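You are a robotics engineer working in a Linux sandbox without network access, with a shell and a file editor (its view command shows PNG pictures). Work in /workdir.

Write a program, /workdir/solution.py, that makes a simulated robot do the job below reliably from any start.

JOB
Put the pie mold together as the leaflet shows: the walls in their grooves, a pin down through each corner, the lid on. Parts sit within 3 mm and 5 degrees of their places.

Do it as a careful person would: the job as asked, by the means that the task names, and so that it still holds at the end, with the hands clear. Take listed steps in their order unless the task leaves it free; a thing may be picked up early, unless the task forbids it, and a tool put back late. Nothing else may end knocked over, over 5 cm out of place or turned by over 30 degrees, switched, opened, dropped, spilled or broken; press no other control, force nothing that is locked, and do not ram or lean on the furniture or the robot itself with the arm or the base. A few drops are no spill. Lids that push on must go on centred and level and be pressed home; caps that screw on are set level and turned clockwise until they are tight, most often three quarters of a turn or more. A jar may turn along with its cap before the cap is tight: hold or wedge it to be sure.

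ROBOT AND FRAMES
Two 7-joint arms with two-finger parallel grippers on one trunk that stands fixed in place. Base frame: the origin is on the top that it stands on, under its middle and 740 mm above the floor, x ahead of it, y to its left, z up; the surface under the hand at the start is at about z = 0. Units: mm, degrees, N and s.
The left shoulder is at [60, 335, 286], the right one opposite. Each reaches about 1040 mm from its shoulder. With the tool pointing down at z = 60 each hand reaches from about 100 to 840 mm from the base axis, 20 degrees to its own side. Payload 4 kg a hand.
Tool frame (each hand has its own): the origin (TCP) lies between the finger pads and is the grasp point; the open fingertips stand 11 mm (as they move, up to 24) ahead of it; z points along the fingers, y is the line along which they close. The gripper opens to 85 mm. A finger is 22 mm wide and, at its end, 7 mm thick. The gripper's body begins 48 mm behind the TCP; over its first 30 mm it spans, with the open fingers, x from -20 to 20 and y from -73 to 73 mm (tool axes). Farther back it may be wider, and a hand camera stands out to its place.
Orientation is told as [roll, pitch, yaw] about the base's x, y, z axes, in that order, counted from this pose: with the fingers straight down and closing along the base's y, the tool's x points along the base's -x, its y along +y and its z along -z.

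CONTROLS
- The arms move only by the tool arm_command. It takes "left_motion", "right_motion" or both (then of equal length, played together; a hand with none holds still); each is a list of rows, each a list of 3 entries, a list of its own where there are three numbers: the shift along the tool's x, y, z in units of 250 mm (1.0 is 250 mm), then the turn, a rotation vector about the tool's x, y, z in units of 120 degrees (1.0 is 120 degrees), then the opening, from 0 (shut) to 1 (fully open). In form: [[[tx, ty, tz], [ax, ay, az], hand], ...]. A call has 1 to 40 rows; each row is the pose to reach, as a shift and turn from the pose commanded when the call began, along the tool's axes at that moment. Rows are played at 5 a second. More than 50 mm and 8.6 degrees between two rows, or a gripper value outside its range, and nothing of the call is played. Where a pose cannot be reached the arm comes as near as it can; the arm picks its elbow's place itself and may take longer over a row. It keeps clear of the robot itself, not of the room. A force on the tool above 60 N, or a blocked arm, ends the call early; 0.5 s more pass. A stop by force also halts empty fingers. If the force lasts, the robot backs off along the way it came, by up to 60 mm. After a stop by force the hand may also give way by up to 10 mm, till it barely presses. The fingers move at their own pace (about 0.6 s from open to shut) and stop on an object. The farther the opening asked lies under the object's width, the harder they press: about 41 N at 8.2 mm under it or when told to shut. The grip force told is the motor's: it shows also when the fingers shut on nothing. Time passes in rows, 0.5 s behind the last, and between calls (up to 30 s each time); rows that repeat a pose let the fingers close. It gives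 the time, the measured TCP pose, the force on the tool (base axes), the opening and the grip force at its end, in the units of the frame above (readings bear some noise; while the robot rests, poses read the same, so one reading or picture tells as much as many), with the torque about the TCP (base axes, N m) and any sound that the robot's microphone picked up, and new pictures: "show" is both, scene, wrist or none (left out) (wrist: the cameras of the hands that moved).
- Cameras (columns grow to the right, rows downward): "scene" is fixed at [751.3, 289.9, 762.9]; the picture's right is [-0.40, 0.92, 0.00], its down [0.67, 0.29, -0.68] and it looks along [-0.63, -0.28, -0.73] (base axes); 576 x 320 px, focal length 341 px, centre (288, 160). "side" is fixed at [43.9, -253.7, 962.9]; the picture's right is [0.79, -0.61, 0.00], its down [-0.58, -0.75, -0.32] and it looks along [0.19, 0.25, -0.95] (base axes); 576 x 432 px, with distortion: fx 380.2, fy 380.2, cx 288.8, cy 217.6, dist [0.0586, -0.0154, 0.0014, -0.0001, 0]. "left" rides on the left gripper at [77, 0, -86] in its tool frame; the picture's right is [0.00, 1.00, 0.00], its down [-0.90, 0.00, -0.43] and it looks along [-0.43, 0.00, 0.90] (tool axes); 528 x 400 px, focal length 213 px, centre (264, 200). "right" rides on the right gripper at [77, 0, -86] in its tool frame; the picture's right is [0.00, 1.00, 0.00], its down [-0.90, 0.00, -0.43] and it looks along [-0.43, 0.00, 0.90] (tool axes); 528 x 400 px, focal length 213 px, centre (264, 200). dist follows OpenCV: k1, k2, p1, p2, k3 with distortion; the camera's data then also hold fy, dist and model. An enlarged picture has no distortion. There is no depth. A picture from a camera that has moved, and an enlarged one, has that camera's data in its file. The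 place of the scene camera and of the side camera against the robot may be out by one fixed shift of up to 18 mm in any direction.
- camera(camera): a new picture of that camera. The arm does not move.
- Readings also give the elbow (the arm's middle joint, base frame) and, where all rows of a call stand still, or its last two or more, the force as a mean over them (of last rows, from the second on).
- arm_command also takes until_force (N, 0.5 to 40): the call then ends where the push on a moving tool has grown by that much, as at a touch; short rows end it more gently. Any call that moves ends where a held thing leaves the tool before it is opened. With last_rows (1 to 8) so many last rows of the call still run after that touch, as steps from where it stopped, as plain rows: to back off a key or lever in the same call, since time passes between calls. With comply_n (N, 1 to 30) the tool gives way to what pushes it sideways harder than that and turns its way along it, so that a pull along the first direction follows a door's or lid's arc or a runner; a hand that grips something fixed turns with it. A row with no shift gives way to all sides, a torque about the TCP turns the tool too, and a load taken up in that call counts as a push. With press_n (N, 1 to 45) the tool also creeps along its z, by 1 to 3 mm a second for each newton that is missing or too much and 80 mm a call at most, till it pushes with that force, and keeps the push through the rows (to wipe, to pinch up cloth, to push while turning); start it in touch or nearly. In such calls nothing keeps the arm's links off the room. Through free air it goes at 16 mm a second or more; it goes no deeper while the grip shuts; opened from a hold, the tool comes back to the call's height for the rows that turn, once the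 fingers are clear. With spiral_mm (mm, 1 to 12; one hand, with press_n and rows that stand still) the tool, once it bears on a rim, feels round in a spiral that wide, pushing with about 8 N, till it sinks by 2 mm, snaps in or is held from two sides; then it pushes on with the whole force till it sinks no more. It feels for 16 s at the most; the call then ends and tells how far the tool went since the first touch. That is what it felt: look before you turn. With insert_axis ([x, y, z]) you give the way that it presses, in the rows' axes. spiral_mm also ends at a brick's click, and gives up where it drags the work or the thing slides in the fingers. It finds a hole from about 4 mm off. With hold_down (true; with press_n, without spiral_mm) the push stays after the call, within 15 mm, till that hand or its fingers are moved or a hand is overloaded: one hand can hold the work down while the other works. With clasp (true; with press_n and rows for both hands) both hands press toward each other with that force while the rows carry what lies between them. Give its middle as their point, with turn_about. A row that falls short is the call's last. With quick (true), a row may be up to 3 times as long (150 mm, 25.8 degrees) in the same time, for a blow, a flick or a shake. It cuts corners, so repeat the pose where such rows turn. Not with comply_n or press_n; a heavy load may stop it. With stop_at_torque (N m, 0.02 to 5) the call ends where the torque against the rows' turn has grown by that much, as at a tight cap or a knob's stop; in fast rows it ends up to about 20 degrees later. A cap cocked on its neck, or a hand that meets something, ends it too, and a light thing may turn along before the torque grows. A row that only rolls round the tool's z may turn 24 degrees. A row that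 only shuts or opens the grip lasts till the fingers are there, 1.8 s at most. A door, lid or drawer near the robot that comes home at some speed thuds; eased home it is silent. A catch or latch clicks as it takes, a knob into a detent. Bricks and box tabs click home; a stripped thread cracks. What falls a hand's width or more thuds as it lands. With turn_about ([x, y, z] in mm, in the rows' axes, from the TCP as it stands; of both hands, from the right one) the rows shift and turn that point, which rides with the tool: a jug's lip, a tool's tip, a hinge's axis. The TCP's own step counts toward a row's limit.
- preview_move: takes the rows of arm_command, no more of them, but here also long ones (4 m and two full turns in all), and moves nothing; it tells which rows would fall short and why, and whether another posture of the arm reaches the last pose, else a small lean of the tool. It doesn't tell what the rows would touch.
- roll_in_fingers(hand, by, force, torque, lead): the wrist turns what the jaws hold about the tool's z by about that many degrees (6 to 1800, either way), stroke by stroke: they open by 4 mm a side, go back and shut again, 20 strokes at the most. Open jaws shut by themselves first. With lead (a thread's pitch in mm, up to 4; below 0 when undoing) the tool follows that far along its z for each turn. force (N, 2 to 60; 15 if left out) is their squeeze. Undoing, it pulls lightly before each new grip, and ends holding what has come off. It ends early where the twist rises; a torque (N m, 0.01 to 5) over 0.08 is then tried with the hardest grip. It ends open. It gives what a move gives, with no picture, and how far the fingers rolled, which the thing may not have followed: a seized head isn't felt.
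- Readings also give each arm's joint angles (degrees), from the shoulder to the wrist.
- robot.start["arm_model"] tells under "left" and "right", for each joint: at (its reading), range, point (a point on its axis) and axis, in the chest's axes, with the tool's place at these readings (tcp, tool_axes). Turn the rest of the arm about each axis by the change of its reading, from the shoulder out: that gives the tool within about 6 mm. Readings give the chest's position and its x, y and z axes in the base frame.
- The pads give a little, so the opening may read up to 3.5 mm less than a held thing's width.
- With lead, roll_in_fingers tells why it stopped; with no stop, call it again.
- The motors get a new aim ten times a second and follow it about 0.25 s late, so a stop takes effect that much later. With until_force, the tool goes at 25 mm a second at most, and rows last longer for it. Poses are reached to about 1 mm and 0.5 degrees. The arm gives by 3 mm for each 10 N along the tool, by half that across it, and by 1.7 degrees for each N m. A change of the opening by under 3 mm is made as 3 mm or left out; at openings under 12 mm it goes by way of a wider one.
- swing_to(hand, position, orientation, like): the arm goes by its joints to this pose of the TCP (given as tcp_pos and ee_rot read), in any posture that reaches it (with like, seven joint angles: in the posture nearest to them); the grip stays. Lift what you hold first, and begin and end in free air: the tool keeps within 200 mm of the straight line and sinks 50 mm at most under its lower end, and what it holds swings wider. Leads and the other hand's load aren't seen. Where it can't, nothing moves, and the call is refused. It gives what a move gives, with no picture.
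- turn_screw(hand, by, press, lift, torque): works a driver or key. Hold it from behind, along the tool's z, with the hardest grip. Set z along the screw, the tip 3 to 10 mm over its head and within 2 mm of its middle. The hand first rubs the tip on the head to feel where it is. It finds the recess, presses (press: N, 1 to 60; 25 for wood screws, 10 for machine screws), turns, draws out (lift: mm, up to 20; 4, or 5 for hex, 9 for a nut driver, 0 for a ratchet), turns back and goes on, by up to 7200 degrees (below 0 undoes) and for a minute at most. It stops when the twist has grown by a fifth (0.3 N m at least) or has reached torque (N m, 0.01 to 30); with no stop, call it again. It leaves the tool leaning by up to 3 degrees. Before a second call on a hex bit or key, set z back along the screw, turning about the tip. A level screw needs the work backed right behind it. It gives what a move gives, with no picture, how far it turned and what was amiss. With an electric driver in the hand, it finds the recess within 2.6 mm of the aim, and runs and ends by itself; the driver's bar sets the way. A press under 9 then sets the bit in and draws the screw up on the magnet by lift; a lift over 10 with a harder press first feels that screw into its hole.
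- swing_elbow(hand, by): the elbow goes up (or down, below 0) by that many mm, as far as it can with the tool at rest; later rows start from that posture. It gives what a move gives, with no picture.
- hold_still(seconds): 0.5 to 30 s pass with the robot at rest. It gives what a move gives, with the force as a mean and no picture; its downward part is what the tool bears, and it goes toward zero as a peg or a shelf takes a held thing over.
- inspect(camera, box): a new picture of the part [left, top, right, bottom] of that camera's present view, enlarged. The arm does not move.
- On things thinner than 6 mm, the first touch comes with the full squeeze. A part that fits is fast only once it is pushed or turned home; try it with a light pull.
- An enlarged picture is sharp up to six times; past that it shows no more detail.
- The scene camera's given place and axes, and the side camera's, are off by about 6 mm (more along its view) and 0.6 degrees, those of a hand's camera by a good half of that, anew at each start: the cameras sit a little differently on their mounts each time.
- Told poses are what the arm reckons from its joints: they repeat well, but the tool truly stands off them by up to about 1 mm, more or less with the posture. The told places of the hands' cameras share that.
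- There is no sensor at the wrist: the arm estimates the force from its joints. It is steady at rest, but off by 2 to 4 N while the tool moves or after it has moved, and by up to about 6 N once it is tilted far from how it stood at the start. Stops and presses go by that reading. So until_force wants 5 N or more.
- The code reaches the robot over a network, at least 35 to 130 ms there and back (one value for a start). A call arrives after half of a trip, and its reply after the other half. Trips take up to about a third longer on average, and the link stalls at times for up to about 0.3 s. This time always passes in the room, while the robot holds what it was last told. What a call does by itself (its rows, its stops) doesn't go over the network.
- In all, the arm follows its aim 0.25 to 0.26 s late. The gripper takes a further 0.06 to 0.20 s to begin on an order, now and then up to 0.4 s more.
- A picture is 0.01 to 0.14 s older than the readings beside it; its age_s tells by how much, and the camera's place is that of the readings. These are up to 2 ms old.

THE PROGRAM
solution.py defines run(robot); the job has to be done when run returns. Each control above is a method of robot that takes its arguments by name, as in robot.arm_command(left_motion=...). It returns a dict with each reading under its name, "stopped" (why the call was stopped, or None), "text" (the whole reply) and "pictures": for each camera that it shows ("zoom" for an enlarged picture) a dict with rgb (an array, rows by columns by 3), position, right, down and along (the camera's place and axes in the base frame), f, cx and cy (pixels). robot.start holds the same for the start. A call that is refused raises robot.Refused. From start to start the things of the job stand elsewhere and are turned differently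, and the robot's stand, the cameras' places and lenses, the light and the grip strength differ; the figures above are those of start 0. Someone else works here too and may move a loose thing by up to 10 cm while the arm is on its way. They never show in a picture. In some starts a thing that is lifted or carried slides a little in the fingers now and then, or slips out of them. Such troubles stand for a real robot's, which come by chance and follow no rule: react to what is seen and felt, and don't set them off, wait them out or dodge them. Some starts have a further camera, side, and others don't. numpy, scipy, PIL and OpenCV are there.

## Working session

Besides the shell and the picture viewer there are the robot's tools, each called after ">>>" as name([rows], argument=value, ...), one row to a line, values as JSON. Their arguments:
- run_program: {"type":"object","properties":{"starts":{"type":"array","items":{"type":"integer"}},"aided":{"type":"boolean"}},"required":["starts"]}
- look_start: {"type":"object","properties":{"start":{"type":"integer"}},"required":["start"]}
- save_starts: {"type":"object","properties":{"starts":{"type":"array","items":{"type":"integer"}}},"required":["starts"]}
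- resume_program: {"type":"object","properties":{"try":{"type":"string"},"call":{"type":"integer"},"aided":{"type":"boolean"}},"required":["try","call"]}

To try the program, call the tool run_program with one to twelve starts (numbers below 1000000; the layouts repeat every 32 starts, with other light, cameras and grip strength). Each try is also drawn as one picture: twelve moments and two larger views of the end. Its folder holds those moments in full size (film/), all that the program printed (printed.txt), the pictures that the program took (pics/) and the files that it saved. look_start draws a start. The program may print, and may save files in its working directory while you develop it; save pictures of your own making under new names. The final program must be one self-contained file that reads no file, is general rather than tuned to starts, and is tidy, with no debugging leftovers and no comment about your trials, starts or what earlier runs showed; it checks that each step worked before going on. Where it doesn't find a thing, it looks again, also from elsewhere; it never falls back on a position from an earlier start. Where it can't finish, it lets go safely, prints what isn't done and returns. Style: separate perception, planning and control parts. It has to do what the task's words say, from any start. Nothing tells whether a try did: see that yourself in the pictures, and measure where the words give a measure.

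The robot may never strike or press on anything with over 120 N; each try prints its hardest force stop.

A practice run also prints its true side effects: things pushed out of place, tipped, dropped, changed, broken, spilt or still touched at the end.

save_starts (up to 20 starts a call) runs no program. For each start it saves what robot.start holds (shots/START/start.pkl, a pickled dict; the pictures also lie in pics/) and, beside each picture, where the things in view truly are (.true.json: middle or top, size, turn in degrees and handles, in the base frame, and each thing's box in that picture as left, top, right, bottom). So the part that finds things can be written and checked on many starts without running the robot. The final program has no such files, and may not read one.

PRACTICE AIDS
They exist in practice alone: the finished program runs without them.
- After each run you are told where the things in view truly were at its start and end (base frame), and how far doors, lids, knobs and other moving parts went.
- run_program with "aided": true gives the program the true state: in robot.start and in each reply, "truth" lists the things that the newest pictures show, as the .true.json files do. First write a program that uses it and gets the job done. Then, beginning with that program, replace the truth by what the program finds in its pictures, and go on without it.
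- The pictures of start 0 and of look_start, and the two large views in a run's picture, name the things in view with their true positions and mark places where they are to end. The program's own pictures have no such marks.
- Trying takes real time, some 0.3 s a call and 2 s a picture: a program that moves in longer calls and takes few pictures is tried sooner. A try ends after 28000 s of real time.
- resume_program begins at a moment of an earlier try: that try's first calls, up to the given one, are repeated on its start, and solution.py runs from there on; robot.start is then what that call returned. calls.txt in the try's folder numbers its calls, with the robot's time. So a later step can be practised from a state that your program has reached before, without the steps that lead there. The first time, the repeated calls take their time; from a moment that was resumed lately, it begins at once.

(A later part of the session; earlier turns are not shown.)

```bash
cd /workdir && wc -l src/*.py && cat src/00_head.py src/10_geometry.py src/20_parts.py
```

```text
    10 src/00_head.py
   209 src/10_geometry.py
   114 src/20_parts.py
   210 src/30_vision.py
   312 src/40_search.py
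   141 src/45_table.py
    64 src/50_arm.py
   257 src/55_plan.py
   249 src/60_control.py
   341 src/70_job.py
    43 src/90_dev.py
  1950 total
"""Puts the pie mold together: long walls, short walls, four corner pins, then the lid."""

import functools
import itertools

import cv2
import numpy as np
from scipy.spatial.transform import Rotation


# ======================================================================================
# Geometry: poses are 4 x 4 matrices, lengths are mm, angles are degrees
# ======================================================================================

X, Y, Z = np.eye(3)
TOOL_DOWN = np.diag([-1.0, 1.0, -1.0])


def unit(v):
    v = np.asarray(v, float)
    return v / np.maximum(np.linalg.norm(v, axis=-1, keepdims=True), 1e-9)


def turn(axis, angle):
    return Rotation.from_rotvec(unit(axis) * angle, degrees=True).as_matrix()


def pose(position=(0, 0, 0), axes=np.eye(3)):
    matrix = np.eye(4)
    matrix[:3, :3], matrix[:3, 3] = axes, position
    return matrix


def inverse(matrix):
    axes = matrix[:3, :3].T
    return pose(-axes @ matrix[:3, 3], axes)


def apply(matrix, points):
    return np.asarray(points, float) @ matrix[:3, :3].T + matrix[:3, 3]


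def shifted(matrix, shift):
    return pose(matrix[:3, 3] + shift, matrix[:3, :3])


def twisted(matrix, twist):
    """The pose after a shift and a turn about its own origin, both along the base's axes."""
    axes = Rotation.from_rotvec(twist[3:], degrees=True).as_matrix()
    return pose(matrix[:3, 3] + twist[:3], axes @ matrix[:3, :3])


def twisted_about(matrix, twist, pivot):
    return twisted(pose(pivot), twist) @ shifted(matrix, -pivot)


def backed_off(tool, distance):
    return tool @ pose(-distance * Z)


def level(matrix):
    """The pose set flat on the table."""
    return pose(matrix[:3, 3] * [1, 1, 0], turn(Z, heading(matrix[:3, 0])))


def twist_between(first, second):
    spin = Rotation.from_matrix(second[:3, :3] @ first[:3, :3].T).as_rotvec(degrees=True)
    return np.concatenate([second[:3, 3] - first[:3, 3], spin])


def gap(first, second):
    """How far two poses are apart: (mm, degrees)."""
    twist = twist_between(first, second)
    return np.linalg.norm(twist[:3]), np.linalg.norm(twist[3:])


def angle_between(a, b):
    return np.degrees(np.arccos(np.clip(unit(a) @ unit(b), -1, 1)))


def heading(vector):
    return np.degrees(np.arctan2(vector[1], vector[0]))


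def cross_matrix(v):
    return np.array([[0, -v[2], v[1]], [v[2], 0, -v[0]], [-v[1], v[0], 0]])


def carry_over(source, target):
    """The matrix that takes a twist about the point source to the same motion about target."""
    matrix = np.eye(6)
    matrix[:3, 3:] = -cross_matrix(target - source) * np.pi / 180
    return matrix


class Shape:
    """A rigid thing made of boxes (x0, x1, y0, y1, z0, z1) and upright rods (x, y, radius, z0, z1).

    circles (x, y, radius, z, facing) and strokes (start, end, facing) are lines drawn on its faces.
    """

    def __init__(self, boxes=(), rods=(), circles=(), strokes=(), bevel=0.5, rod_bevels=None, spacing=3.0):
        boxes = np.array(boxes, float).reshape(-1, 3, 2)
        self.low, self.high = boxes.min(2), boxes.max(2)
        self.rods = np.array(rods, float).reshape(-1, 5)
        self.spacing = spacing
        rod_bevels = rod_bevels or [(0.0, 0.0)] * len(self.rods)
        edges = []
        for low, high in zip(self.low, self.high):
            edges += self._box_edges(low, high, bevel)
        for (x, y, radius, z0, z1), (lower, upper) in zip(self.rods, rod_bevels):
            edges += [self._circle(x, y, radius, z0, -1, lower), self._circle(x, y, radius, z1, 1, upper)]
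        edges += [self._circle(*circle) for circle in circles]
        edges += [self._line(np.array(a, float), np.array(b, float), facing, facing, 0.0) for a, b, facing in strokes]
        edges = np.vstack(edges)
        self.bounds = np.array([edges[:, :3].min(0), edges[:, :3].max(0)])
        self.skeleton = edges[:, :3]
        self.rod_bevels = rod_bevels
        self.edges = edges[self.distance(edges[:, :3] + 0.15 * (edges[:, 6:9] + edges[:, 9:12])) > 0.02]

    def _line(self, start, end, face_a, face_b, bevel):
        count = max(1, round(np.linalg.norm(end - start) / self.spacing))
        points = start + np.outer((np.arange(count) + 0.5) / count, end - start)
        rest = np.concatenate([unit(end - start), face_a, face_b, [bevel]])
        return np.hstack([points, np.tile(rest, (count, 1))])

    def _box_edges(self, low, high, bevel):
        lines = []
        for along in range(3):
            first, second = (along + 1) % 3, (along + 2) % 3
            for side_a, side_b in itertools.product((-1, 1), repeat=2):
                start = low.copy()
                start[first] = high[first] if side_a > 0 else low[first]
                start[second] = high[second] if side_b > 0 else low[second]
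                end = start.copy()
                end[along] = high[along]
                lines.append(self._line(start, end, side_a * np.eye(3)[first], side_b * np.eye(3)[second], bevel))
        return lines

    def _circle(self, x, y, radius, z, facing, bevel=None):
        count = max(12, round(3 * np.pi * radius / self.spacing))
        angles = (np.arange(count) + 0.5) * 2 * np.pi / count
        radial = np.stack([np.cos(angles), np.sin(angles), np.zeros(count)], 1)
        face = np.tile(facing * Z, (count, 1))
        return np.hstack([[x, y, z] + radius * radial, np.cross(Z, radial), face,
                          face if bevel is None else radial, np.full((count, 1), bevel or 0.0)])

    @property
    def centre(self):
        return self.bounds.mean(0)

    @property
    def radius(self):
        return np.linalg.norm(self.bounds[1] - self.bounds[0]) / 2

    def cloud(self):
        """Points all over the surface."""
        def span(start, end):
            return np.linspace(start, end, 2 + int((end - start) / (1.7 * self.spacing)))

        clouds = []
        for low, high in zip(self.low, self.high):
            grid = np.stack(np.meshgrid(*map(span, low, high)), -1).reshape(-1, 3)
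            clouds.append(grid[((grid == low) | (grid == high)).any(1)])
        for x, y, radius, z0, z1 in self.rods:
            clouds += [self._circle(x, y, radius, z, 1)[:, :3] for z in span(z0, z1)]
        return np.vstack(clouds)

    def distance(self, points):
        """How far points of the shape's own frame lie outside it (below 0 inside)."""
        points = points[:, None]
        out = np.maximum(self.low - points, points - self.high)
        to_boxes = np.linalg.norm(np.maximum(out, 0), axis=2) + np.minimum(out.max(2), 0)
        radial = np.linalg.norm(points[..., :2] - self.rods[:, :2], axis=2) - self.rods[:, 2]
        axial = np.maximum(self.rods[:, 3] - points[..., 2], points[..., 2] - self.rods[:, 4])
        to_rods = np.hypot(np.maximum(radial, 0), np.maximum(axial, 0)) + np.minimum(np.maximum(radial, axial), 0)
        return np.hstack([to_boxes, to_rods]).min(1, initial=1e3)

    def hides(self, points, eye):
        """Which of the points the shape hides from the eye (all in the shape's own frame)."""
        rays = eye - points
        rays = np.where(np.abs(rays) < 1e-6, 1e-6, rays)[:, None]
        points = points[:, None]
        a, b = (self.low - points) / rays, (self.high - points) / rays
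        hidden = (np.maximum(np.minimum(a, b).max(2), 0) < np.minimum(np.maximum(a, b).min(2), 1)).any(1)
        offset = points[..., :2] - self.rods[:, :2]
        square = (rays[..., :2] ** 2).sum(2)
        middle = -(offset * rays[..., :2]).sum(2) / square
        half = np.sqrt(np.maximum(middle ** 2 - ((offset ** 2).sum(2) - self.rods[:, 2] ** 2) / square, 0))
        a, b = (self.rods[:, 3] - points[..., 2]) / rays[..., 2], (self.rods[:, 4] - points[..., 2]) / rays[..., 2]
        enter = np.maximum(np.maximum(middle - half, np.minimum(a, b)), 0)
        leave = np.minimum(np.minimum(middle + half, np.maximum(a, b)), 1)
        return hidden | (enter < leave).any(1)

    def outline(self, eye):
        """The edges that the eye sees: points, their directions, and whether they are contours."""
        corner, along, face_a, face_b, bevel = np.split(self.edges, [3, 6, 9, 12], axis=1)
        sight = unit(eye - corner)
        front_a, front_b = (face_a * sight).sum(1) > 0.03, (face_b * sight).sum(1) > 0.03
        contour = front_a != front_b
        outward = unit(face_a + face_b)
        across = unit(np.cross(along, sight))
        across *= np.sign((across * outward).sum(1))[:, None]
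        points = corner - bevel * (face_a + face_b) + bevel * np.where(contour[:, None], across, outward)
        keep = (front_a | front_b) & (np.abs((along * sight).sum(1)) < 0.97)
        found = [(points[keep], along[keep], contour[keep], (corner + 0.1 * outward)[keep])]
        for (x, y, radius, z0, z1), (lower, upper) in zip(self.rods, self.rod_bevels):
            offset = eye[:2] - [x, y]
            if np.linalg.norm(offset) > max(radius + 1, 0.2 * abs(eye[2] - z1)):
                heights = np.arange(z0 + lower + 1, z1 - upper - 0.5, self.spacing / 1.5)
                for side in (-1, 1):
                    angle = np.arctan2(offset[1], offset[0]) + side * np.arccos(radius / np.linalg.norm(offset))
                    radial = np.array([np.cos(angle), np.sin(angle), 0])
                    line = [x, y, 0] + radius * radial + np.outer(heights, Z)
                    found.append((line, np.tile(Z, (len(line), 1)), np.ones(len(line), bool), line + 0.15 * radial))
        points, along, contour, probes = (np.concatenate(column) for column in zip(*found))
        seen = ~self.hides(probes, eye)
        return points[seen], along[seen], contour[seen]
# ======================================================================================
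# The kit: shapes of the parts, and their places on the base
# ======================================================================================

WALL_HEIGHT, WALL_THICKNESS = 66.0, 2.5
GROOVE_FLOOR, BOARD_TOP = 4.0, 8.0
CORNER = np.array([84.25, 44.25])
PIN_LENGTH, PIN_SHAFT, PIN_HEAD_MIDDLE, PIN_HEAD_WIDTH = 68.0, 50.0, 59.0, 13.5
LID_HEIGHT, LID_LIP, KNOB_WIDTH = 32.0, 5.0, 23.5


def wall_shape(plate, foot, knuckle, knuckle_low, chevrons):
    """Origin under the middle of the foot, x along the wall, y out of the mold, z up."""
    knuckle_high = knuckle_low + 19.8
    boxes = [(-foot, foot, -5.2, 5.2, 0, 3.1), (-plate, plate, -1.27, 1.27, 3.1, WALL_HEIGHT - 0.25)]
    rods, circles, strokes = [], [], []
    for end in (-1, 1):
        boxes.append((end * (knuckle - 25.7), end * (knuckle - 5.5), 3, 6, knuckle_low + 1.9, knuckle_high - 2.2))
        rods.append((end * knuckle, 8, 5.95, knuckle_low, knuckle_high))
        circles.append((end * knuckle, 8, 3.7, knuckle_high, 1))
    for x in 8.0 * np.arange(-chevrons, chevrons + 1):
        strokes += [((x - 3.4, 1.6, 33.8), (x + 4.4, 1.6, z), Y) for z in (11, 57.5)]
    shape = Shape(boxes, rods, circles, strokes, bevel=0.45)
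    shape.half_plate, shape.knuckle_top = plate, np.array([knuckle, 8, knuckle_high])
    return shape


def base_shape():
    boxes = [(-87.5, 87.5, -47.5, 47.5, 0, GROOVE_FLOOR), (-70.2, 70.2, -29.8, 29.8, GROOVE_FLOOR, 8)]
    for side in (-1, 1):
        boxes += [(-87.5, 87.5, side * 42.7, side * 47.5, GROOVE_FLOOR, 8),
                  (side * 82.7, side * 87.5, -42.7, 42.7, GROOVE_FLOOR, 8)]
        boxes += [(side * 70.6, side * 82.7, end * 30.6, end * 42.7, GROOVE_FLOOR, 8) for end in (-1, 1)]
    return Shape(boxes, bevel=0.8, spacing=4.0)


LONG_WALL = wall_shape(74.1, 69.7, CORNER[0], 26.0, 6)
SHORT_WALL = wall_shape(37.7, 29.7, CORNER[1], 46.2, 1)
BASE = base_shape()
LID = Shape([(-78, 78, -38, 38, LID_LIP, 8), (-74.3, 74.3, -34, 34, 0, LID_LIP)],
            [(0, 0, 6.5, 8, 16), (0, 0, KNOB_WIDTH / 2, 16, LID_HEIGHT)], bevel=0.8, rod_bevels=[(0, 0), (3, 3)])
PIN = Shape([], [(0, 0, 2.0, 0, 51.5), (0, 0, PIN_HEAD_WIDTH / 2, 51.5, 66)], [(0, 0, 5, PIN_LENGTH, 1)], spacing=1.2)
WALLS = (LONG_WALL, SHORT_WALL)
NAMES = {LONG_WALL: "long wall", SHORT_WALL: "short wall", PIN: "corner pin", LID: "lid"}

SOCKET = Shape([], [(0, 0, 10, 0, 26)], spacing=2.5)
LEAFLET = Shape([(-210, 210, -1.5, 1.5, 0, 297)], spacing=8.0)
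EASEL = Shape([(-210, 210, 60, 195, 0, 100), (-210, 210, 110, 195, 100, 190)], spacing=12.0)
BACKDROP = Shape([(-420, 420, 235, 260, 0, 800)], spacing=20.0)


class Place:
    """Where a part belongs, in the frame of the mold's base; it may sit there turned by any of turns."""

    def __init__(self, shape, position, yaw=0.0, turns=(0,)):
        self.shape, self.pose, self.turns = shape, pose(position, turn(Z, yaw)), turns


PLACES = [
    *(Place(LONG_WALL, (0, side * 36.25, GROOVE_FLOOR), 90 - 90 * side) for side in (1, -1)),
    *(Place(SHORT_WALL, (side * 76.25, 0, GROOVE_FLOOR), -90 * side) for side in (1, -1)),
    *(Place(PIN, (*(CORNER * sides), GROOVE_FLOOR + SHORT_WALL.knuckle_top[2] - PIN_SHAFT), turns=range(0, 360, 30))
      for sides in itertools.product((1, -1), repeat=2)),
    Place(LID, (0, 0, GROOVE_FLOOR + WALL_HEIGHT - LID_LIP), turns=(0, 180)),
]
MOLD_ROOM = Shape([(-92, 92, -52, 52, 0, 200)], spacing=8.0)


def assembly(places):
    """The base with parts in these places, as one shape."""
    boxes, rods = [], []
    for shape, where in [(BASE, np.eye(4)), *((place.shape, place.pose) for place in places)]:
        boxes += list(np.dstack([apply(where, shape.low), apply(where, shape.high)]))
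        rods += [(*apply(where, (x, y, 0))[:2], radius, z0 + where[2, 3], z1 + where[2, 3]) for x, y, radius, z0, z1 in shape.rods]
    return Shape(boxes, rods, bevel=0.6, spacing=4.0)


# ======================================================================================
# The robot's own shapes
# ======================================================================================

FULL_OPENING, WRIST_BACK = 85.0, 309.5
ARM_FOOT = Shape([], [(0, 0, 52, 0, 200), (0, 0, 66, 200, 340)], spacing=15.0)
TRUNK = Shape([(-40, 70, -30, 30, 0, 130)], [(0, 0, 52, 0, 130), (-10, 0, 32, 130, 900)], spacing=15.0)


def open_fingers():
    """The lines that the hand's camera sees on the open fingers, in the tool frame."""
    lines = [((11, 44.6, -24), (11, 44.6, 7)), ((11, 49.75, -24), (11, 49.75, 7)), ((-11.6, 43.3, -15), (-11.6, 43.3, 4)),
             ((-5, 43.3, 12.5), (5, 43.3, 12.5)), *3 * [((11, 45.2, z), (11, 49.2, z)) for z in (-25.85, 8.55)]]
    return Shape(strokes=[(*(np.array(line) * [1, side, 1]), X) for line in lines for side in (1, -1)], spacing=1.0)


OPEN_FINGERS = open_fingers()


def fingertip(opening):
    """How far ahead of the TCP the fingers end; they swing forward as they shut."""
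    return -32.7 + np.sqrt(57.15 ** 2 - (opening / 2 - 5) ** 2)


@functools.lru_cache(maxsize=None)
def hand_shape(opening):
    """Fingers, linkage, palm, cameras and wrist in the tool frame."""
    inner, tip = opening / 2, fingertip(opening)
    boxes = [(-20, 20, -42, 42, -95, -48), (-54, -26, -18, 18, -122, -78),
             (38, 101, -22, 22, -128, -97), (88, 101, -22, 22, -97, -80), (36, 86, -44, 44, -181, -122)]
    for side in (-1, 1):
        boxes += [(-11, 11, side * inner, side * (inner + 7), tip - 37.5, tip),
                  (-9, 9, side * (inner + 7), side * (inner + 13.5), tip - 37.5, tip - 6),
                  (-19.5, 19.5, side * 0.85 * inner, side * (inner + 31), tip - 52, tip - 37.5),
                  (-19.5, 19.5, side * max(inner - 25, 0), side * (0.55 * inner + 50), tip - 70, tip - 52),
                  (-14, 14, side * 20, side * (0.25 * inner + 63), -92, tip - 70)]
    return Shape(boxes, [(0, 0, 39, -260, -95), (0, 0, 50, -WRIST_BACK - 45, -260)], spacing=7.0)
```

```bash
cd /workdir && cat src/70_job.py
```

```text
# ======================================================================================
# The job
# ======================================================================================

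SURVEY_HEIGHT = 430.0
NEAR_STATIONS = [((190, -200), (230, -250)), ((190, -10), (270, -50)), ((440, -10), (290, -50)), ((440, -230), (250, -250)),
                 ((440, 130), (290, 130)), ((440, 380), (290, 380)), ((230, 370), (320, 380)), ((190, 130), (290, 150))]
FAR_STATIONS = [((600, -40), (640, 30)), ((740, 10), (700, 60)), ((700, 170), (700, 80)), ((560, 220), (620, 100))]

# How far above its place a part is held for each look on its way in, and how far outward.
APPROACHES = {LONG_WALL: ((96, 20), -12.0), SHORT_WALL: ((96, 54, 16), 3.2), PIN: ((85, 60), 0.0), LID: ((45, 26, 12), 0.0)}
MOST_SETBACKS, MOST_IN_A_ROW = 14, 6


class Job:
    def __init__(self, robot):
        self.robot = robot
        self.arms = [Arm(robot, "right"), Arm(robot, "left")]
        self.table = Table([arm.chain.root for arm in self.arms])

    def room(self, *left_out):
        return Room(self.table.obstacles(*left_out))

    def other(self, arm):
        return self.arms[arm is self.arms[0]]

    def travel(self, arm, goal):
        """Takes one arm somewhere, with the other out of its way."""
        self.other(arm).park(self.room())
        arm.travel(goal, self.room())

    # ---------------------------------------------------------------------------- looking

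    def go_and_see(self, arm, eyes, points):
        """Brings the camera to one of the eyes; tells whether that worked."""
        tool = plan_viewpoint(arm, eyes, points, self.room())
        if tool is None:
            return False
        if not arm.load and arm.grip < FULL_OPENING:
            arm.set_grip(FULL_OPENING)
        self.travel(arm, tool)
        return True

    def tour(self, stations):
        views = []
        for arm in sorted(self.arms, key=lambda arm: arm.parked):
            for eye, middle in stations:
                ring = [[*middle, 30] + 150 * turn(Z, yaw)[:, 0] for yaw in range(0, 360, 30)]
                if (eye[1] > 50) == (arm.side > 0) and self.go_and_see(arm, [np.array([*eye, SURVEY_HEIGHT])], ring):
                    views += arm.look_round()
        return views

    def survey(self):
        """Looks over the table, further out too if something is missing, and finds everything anew."""
        table, views = self.table, []
        held = [arm.load for arm in self.arms if arm.load]
        for stations in (NEAR_STATIONS, FAR_STATIONS):
            more = self.tour(stations)
            if more:
                views += more
                if not table.leaflet:
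                    table.find_leaflet(views)
                table.search_mold(views)
                if table.placed:
                    self.inspect_mold(min(self.arms, key=lambda arm: arm.parked))
                table.take_stock(views, held)
            if table.base and not any(table.missing(shape, held) for shape in NAMES):
                break
        dump("survey", views, self)  # DEV
        if not table.base:
            raise Setback("the mold's base is not in sight")

    def look_from_sides(self, arm, points, across, count=2):
        """Views of the points from eyes round them, starting in the direction across."""
        views, middle = [], np.mean(points, 0)
        for side in range(count):
            bearings = 360 / count * side + np.array([0, 35, -35, 70, -70])
            eyes = [middle + reach * turn(Z, bearing) @ across + 220 * Z for reach in (120, 60) for bearing in bearings]
            if self.go_and_see(arm, eyes, points):
                views += arm.look_at(points, margin=20)
        return views

    def examine(self, arm, part):
        """Looks closely at a loose part; gives the views."""
        across = unit(np.cross(part.pose[:3, 0], Z)) if part.shape is not PIN else unit(np.cross(part.centre - arm.chain.root, Z))
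        views = self.look_from_sides(arm, part.corners, across)
        if not views or not self.table.refresh(part, views):
            raise Setback(f"a {NAMES[part.shape]} is not where it was")
        return views

    def inspect_mold(self, arm):
        """Checks from two sides that the placed parts sit in their places; those that do not count as loose."""
        table = self.table
        points = np.vstack([body.corners for body in table.mold])
        across = table.base.pose[:3, :3] @ unit([1, 1.5, 0])
        views = self.look_from_sides(arm, points, across) or self.look_from_sides(self.other(arm), points, across)
        misfits = table.misfits(views)
        snap("inspect", views, table.mold, table.bodies())  # DEV
        for place, (beside, above, match) in misfits.items():
            locked = any(PLACES.index(other) > PLACES.index(place) and other.shape is not place.shape for other in misfits)
            if match < 0.2 or beside > 3 + locked or above > 2.4 + 2 * locked:
                print(f"a {NAMES[place.shape]} does not sit in its place")
                table.loose.append(table.placed.pop(place))

    def sight_load(self, arm, views, steady=False):
        """Notes how the load sits in the fingers; gives it where it is."""
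        arm.load.pose = arm.grasp.clamped(arm.load)
        load = fit_load(arm.carried, arm.pose @ arm.grasp.pads, views, self.table.bodies(), steady)
        arm.load.pose = inverse(arm.pose) @ load.pose
        log("   load", descr(load), twist_between(arm.grasp.pads, arm.load.pose @ arm.grasp.tool @ arm.grasp.pads).round(1))  # DEV
        return load

    def sight(self, arm, place, spread=0.4, steady=False):
        """Sees the load and the mold in the same pictures."""
        views = arm.look_at(np.vstack([arm.carried.corners, self.table.base.corners]), self.near_end(arm, place))
        load = self.sight_load(arm, views, steady)
        match = self.table.locate_mold(views, [load], spread, 0.6)
        log("   mold %.2f" % match, descr(self.table.base), "rel", twist_between(place.pose, inverse(self.table.base.pose) @ load.pose).round(2))  # DEV
        snap("sight", views, [load, *self.table.mold], self.table.bodies())  # DEV
        if match < 0.3:
            raise Setback("the mold is not where it was")

    def near_end(self, arm, place):
        """The part of the load that lies toward the camera, as it is now and in its place."""
        cloud = arm.load.cloud
        local = arm.load.shape.cloud[cloud[:, 0] > cloud[:, 0].max() - 50]
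        return np.vstack([apply(arm.carried.pose, local), apply(self.table.nearest_goal(place, arm.carried), local)])

    # ---------------------------------------------------------------------------- taking

    def grip(self, arm, part, grasp):
        """Closes in on a part from just over it and takes hold."""
        tool = part.pose @ grasp.tool
        advance = fingertip(grasp.width) - fingertip(grasp.opening)
        arm.settle(backed_off(tool, 26), (0.6, 0.4))
        on_table = lowest(backed_off(tool, -2), grasp.width) < BOARD_TOP + 6
        if arm.feel(backed_off(tool, -advance - 1) if on_table else tool, 2.0 if on_table else 4.0):
            short = -apply(inverse(tool), arm.pose[:3, 3])[2]
            if not on_table or short + advance > 9:
                raise Setback(f"the fingers met something at a {NAMES[part.shape]}")
            tool = backed_off(tool, max(short + advance + 0.2, 0))
        arm.move(tool)
        arm.set_grip(0)
        log("  grip", arm.name, arm.opening, arm.force)  # DEV
        if not -4 < arm.opening - grasp.width < 2.5 or arm.opening < 0.8:
            arm.set_grip(grasp.opening)
            raise Setback(f"the fingers missed a {NAMES[part.shape]}")
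        arm.load, arm.grasp = Body(part.shape, grasp.clamped(Body(part.shape, inverse(arm.pose) @ part.pose))), grasp

    def pick(self, arm, part, grasp, views):
        self.travel(arm, backed_off(part.pose @ grasp.tool, 95))
        above = arm.look_at(part.corners, margin=20)
        check = polish(Body(part.shape, part.pose), above, self.table.bodies(part), rough_belief(part, 0.5), 0.7)
        log("  hover", descr(check))  # DEV
        snap("hover", above, [check], self.table.bodies(part))  # DEV
        if check.match < 0.3 or np.linalg.norm(check.centre - part.centre) > 5:
            raise Setback(f"a {NAMES[part.shape]} has moved")
        polish(part, views + above, self.table.bodies(part), rough_belief(part, 0.4), 0.6)
        log("  final", descr(part))  # DEV
        arm.set_grip(grasp.opening)
        self.grip(arm, part, grasp)
        self.table.loose.remove(part)
        arm.move(shifted(arm.aim, 32 * Z), 8.0)

    def fetch(self):
        """Picks up what lies in the mold's way, else a part whose turn it is. Gives the arm that holds it."""
        table = self.table

        def plan(part):
            return plan_pick(part, table.goals(part.shape) if part.shape is table.due else [], self.arms, self.room(part))

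        parts = table.in_the_way() or [part for part in table.loose if part.shape is table.due]
        plans = [(way, part) for way, part in zip(map(plan, parts), parts) if way]
        if not plans:
            raise Setback(f"no {NAMES[table.due]} is in reach")
        (cost, arm, _), part = min(plans, key=lambda option: option[0][0] - option[1].centre[2] / 5 * (len(table.in_the_way()) > 1))
        log("fit", descr(part), arm.name, "%.1f" % cost)  # DEV
        views = self.examine(arm, part)
        way = plan(part)
        if not way:
            raise Setback(f"a {NAMES[part.shape]} cannot be taken")
        self.pick(way[1], part, way[2], views)
        return way[1]

    def hand_over(self, giver):
        """Passes a wall that was lying to the other hand, which takes it by its upper edge. Gives that arm."""
        taker, shape = self.other(giver), giver.load.shape
        way = plan_meeting(shape, giver, giver.grasp, taker, self.table.goals(shape), self.room())
        if not way:
            raise Setback(f"the hands cannot pass a {NAMES[shape]} between them")
        _, meeting, take = way
        self.travel(giver, meeting @ inverse(giver.load.pose))
        wall = self.sight_load(giver, giver.look_at(giver.carried.corners))
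        taker.set_grip(take.opening)
        taker.travel(backed_off(wall.pose @ take.tool, 90), Room([*self.table.obstacles(), giver.hand, wall]))
        views = taker.look_at(wall.corners)
        polish(wall, views, [giver.hand], Belief(wall.pose, (2, 2, 2, 1, 1, 1), pose(wall.centre)), 0.6)
        log("  taker sees", descr(wall), twist_between(giver.carried.pose, wall.pose).round(1))  # DEV
        snap("taker", views, [wall], [giver.hand])  # DEV
        self.grip(taker, wall, take)
        giver.load = None
        giver.set_grip(FULL_OPENING)
        giver.move(backed_off(giver.aim, 90), 20.0)
        return taker

    # ---------------------------------------------------------------------------- putting

    def aim_for(self, place, spin):
        """Where the part has to go, given how the parts that it meets truly stand."""
        goal = self.table.goal(place, spin)
        if place.shape is PIN:
            holes = [apply(wall.pose, wall.shape.knuckle_top * [end, 1, 1])
                     for wall in self.table.placed.values() if wall.shape is SHORT_WALL for end in (1, -1)]
            hole = min(holes, key=lambda hole: np.linalg.norm(hole - goal[:3, 3]))
            return shifted(goal, (hole - goal[:3, 3]) * [1, 1, 0])
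        return goal

    def stand_on_rim(self, arm, tool):
        """Stands a wall beside its groove, which levels it in the fingers and tells how high it is held."""
        arm.feel(shifted(tool, -12 * Z), 1.5, 14.0)
        goal, wall = tool @ arm.load.pose, arm.carried.pose
        pitch = goal[:3, 1] * (twist_between(wall, goal)[3:] @ goal[:3, 1])
        wall = twisted_about(wall, np.concatenate([np.zeros(3), pitch]), (arm.pose @ arm.grasp.pads)[:3, 3])
        rise = goal[2, 3] - wall[2, 3]
        log("   rim: pitch %.1f rise %.1f" % (pitch @ goal[:3, 1], rise))  # DEV
        if not -9 < rise < 4:
            return False
        arm.load.pose = inverse(arm.pose) @ shifted(wall, rise * Z)
        arm.aim = arm.pose
        arm.move(shifted(arm.aim, 3 * Z))
        return True

    def insert(self, arm, place, spin):
        """Lowers the load into its place, looking at both on the way. Tells whether it went home."""
        def tool(height, outward=0.0):
            return self.aim_for(place, spin) @ pose((0, outward, height)) @ inverse(arm.load.pose)

        heights, outward = APPROACHES[place.shape]
        self.travel(arm, tool(heights[0], outward))
        self.sight(arm, place, 1.0)
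        for height, lower in zip(heights, heights[1:]):
            arm.settle(tool(height, outward))
            if arm.ease_down(tool(lower, outward), 4.0) > 2:
                return False
            self.sight(arm, place)
        arm.settle(tool(heights[-1], outward))
        if place.shape in WALLS:
            rim = BOARD_TOP - GROOVE_FLOOR
            if not self.stand_on_rim(arm, tool(rim, outward)):
                return False
            arm.settle(tool(rim + 3))
            self.sight(arm, place, steady=True)
            arm.settle(tool(rim + 2.5))
        left = arm.ease_down(tool(0), 2.0 if place.shape is PIN else 1.0, press=3.5)
        log("   left %.1f" % left)  # DEV
        return left < (12 if place.shape is PIN else 2)

    def let_go(self, arm):
        """Opens the fingers and takes the hand away. Gives the part as it was left."""
        arm.check_load()
        arm.aim = arm.pose
        part, arm.load = arm.carried, None
        arm.set_grip(arm.grasp.release)
        arm.move(backed_off(arm.aim, 35), 10.0)
        arm.rise(CRUISE + 30)
        return part

    def set_down(self, arm):
        """Stands the load on a bare spot of the table."""
        rest = plan_rest(arm, self.arms, self.table)
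        if rest is None:
            raise Setback(f"there is no room to put a {NAMES[arm.load.shape]} down")
        log("  set down at", rest[:3, 3].round(), heading(rest[:3, 0]))  # DEV
        self.travel(arm, shifted(rest @ inverse(arm.load.pose), CRUISE * Z))
        self.sight_load(arm, arm.look_at(arm.carried.corners))
        tool = rest @ inverse(arm.load.pose)
        arm.settle(shifted(tool, CRUISE * Z), (1, 0.4))
        if not arm.feel(shifted(tool, 14 * Z), 5.0):
            arm.feel(shifted(tool, -5 * Z), 1.0, 8.0)
            arm.aim = arm.pose
        if arm.pose[2, 3] > tool[2, 3] + BOARD_TOP + 4:
            raise Setback("something lies on the spot that seemed bare")
        self.table.loose.append(self.let_go(arm))

    def deliver(self, arm):
        """Puts the load in its place; or down, if it is not its turn or the other arm has to take it on."""
        table, shape = self.table, arm.load.shape
        ways = [(place, spin) for place in table.open_places(shape) for spin in place.turns]
        best = plan_delivery(arm, table.goals(shape), self.room()) if shape is table.due else None
        if best is None:
            return self.set_down(arm)
        for _ in range(3):
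            if self.insert(arm, *ways[best]):
                table.placed[ways[best][0]] = self.let_go(arm)
                return self.inspect_mold(arm)
            arm.withdraw()
        raise Setback(f"a {NAMES[shape]} does not go in")

    # ---------------------------------------------------------------------------- the steps

    def step(self):
        arm = next((arm for arm in self.arms if arm.load), None) or self.fetch()
        self.deliver(self.hand_over(arm) if arm.grasp.flat else arm)

    def work(self):
        """Fits part after part; after a setback it draws back and looks anew. Gives up after too many."""
        setbacks, idle, most, fresh = 0, 0, 0, False
        while self.table.due and setbacks < MOST_SETBACKS and idle < MOST_IN_A_ROW:
            try:
                if not fresh:
                    for arm in sorted(self.arms, key=lambda arm: bool(arm.load)):
                        arm.withdraw()
                    self.survey()
                    fresh = True
                self.step()
            except (Setback, self.robot.Refused) as setback:
                print("setback:", setback)
                log("SETBACK", setback)  # DEV
                setbacks, fresh = setbacks + 1, False
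            idle, most = 0 if len(self.table.placed) > most else idle + 1, max(most, len(self.table.placed))

    def finish(self):
        """Leaves both hands empty and clear, and says what is not done."""
        for arm in self.arms:
            try:
                arm.withdraw()
                if arm.load:
                    self.set_down(arm)
            except (Setback, self.robot.Refused) as setback:
                print("setback:", setback)
        undone = [NAMES[place.shape] for place in PLACES if place not in self.table.placed]
        print("not in place: " + ", ".join(undone) if undone else "the pie mold is together")


def run(robot):
    dev_start(robot)  # DEV
    job = Job(robot)
    for arm in job.arms:
        arm.calibrate()
    job.work()
    job.finish()
```

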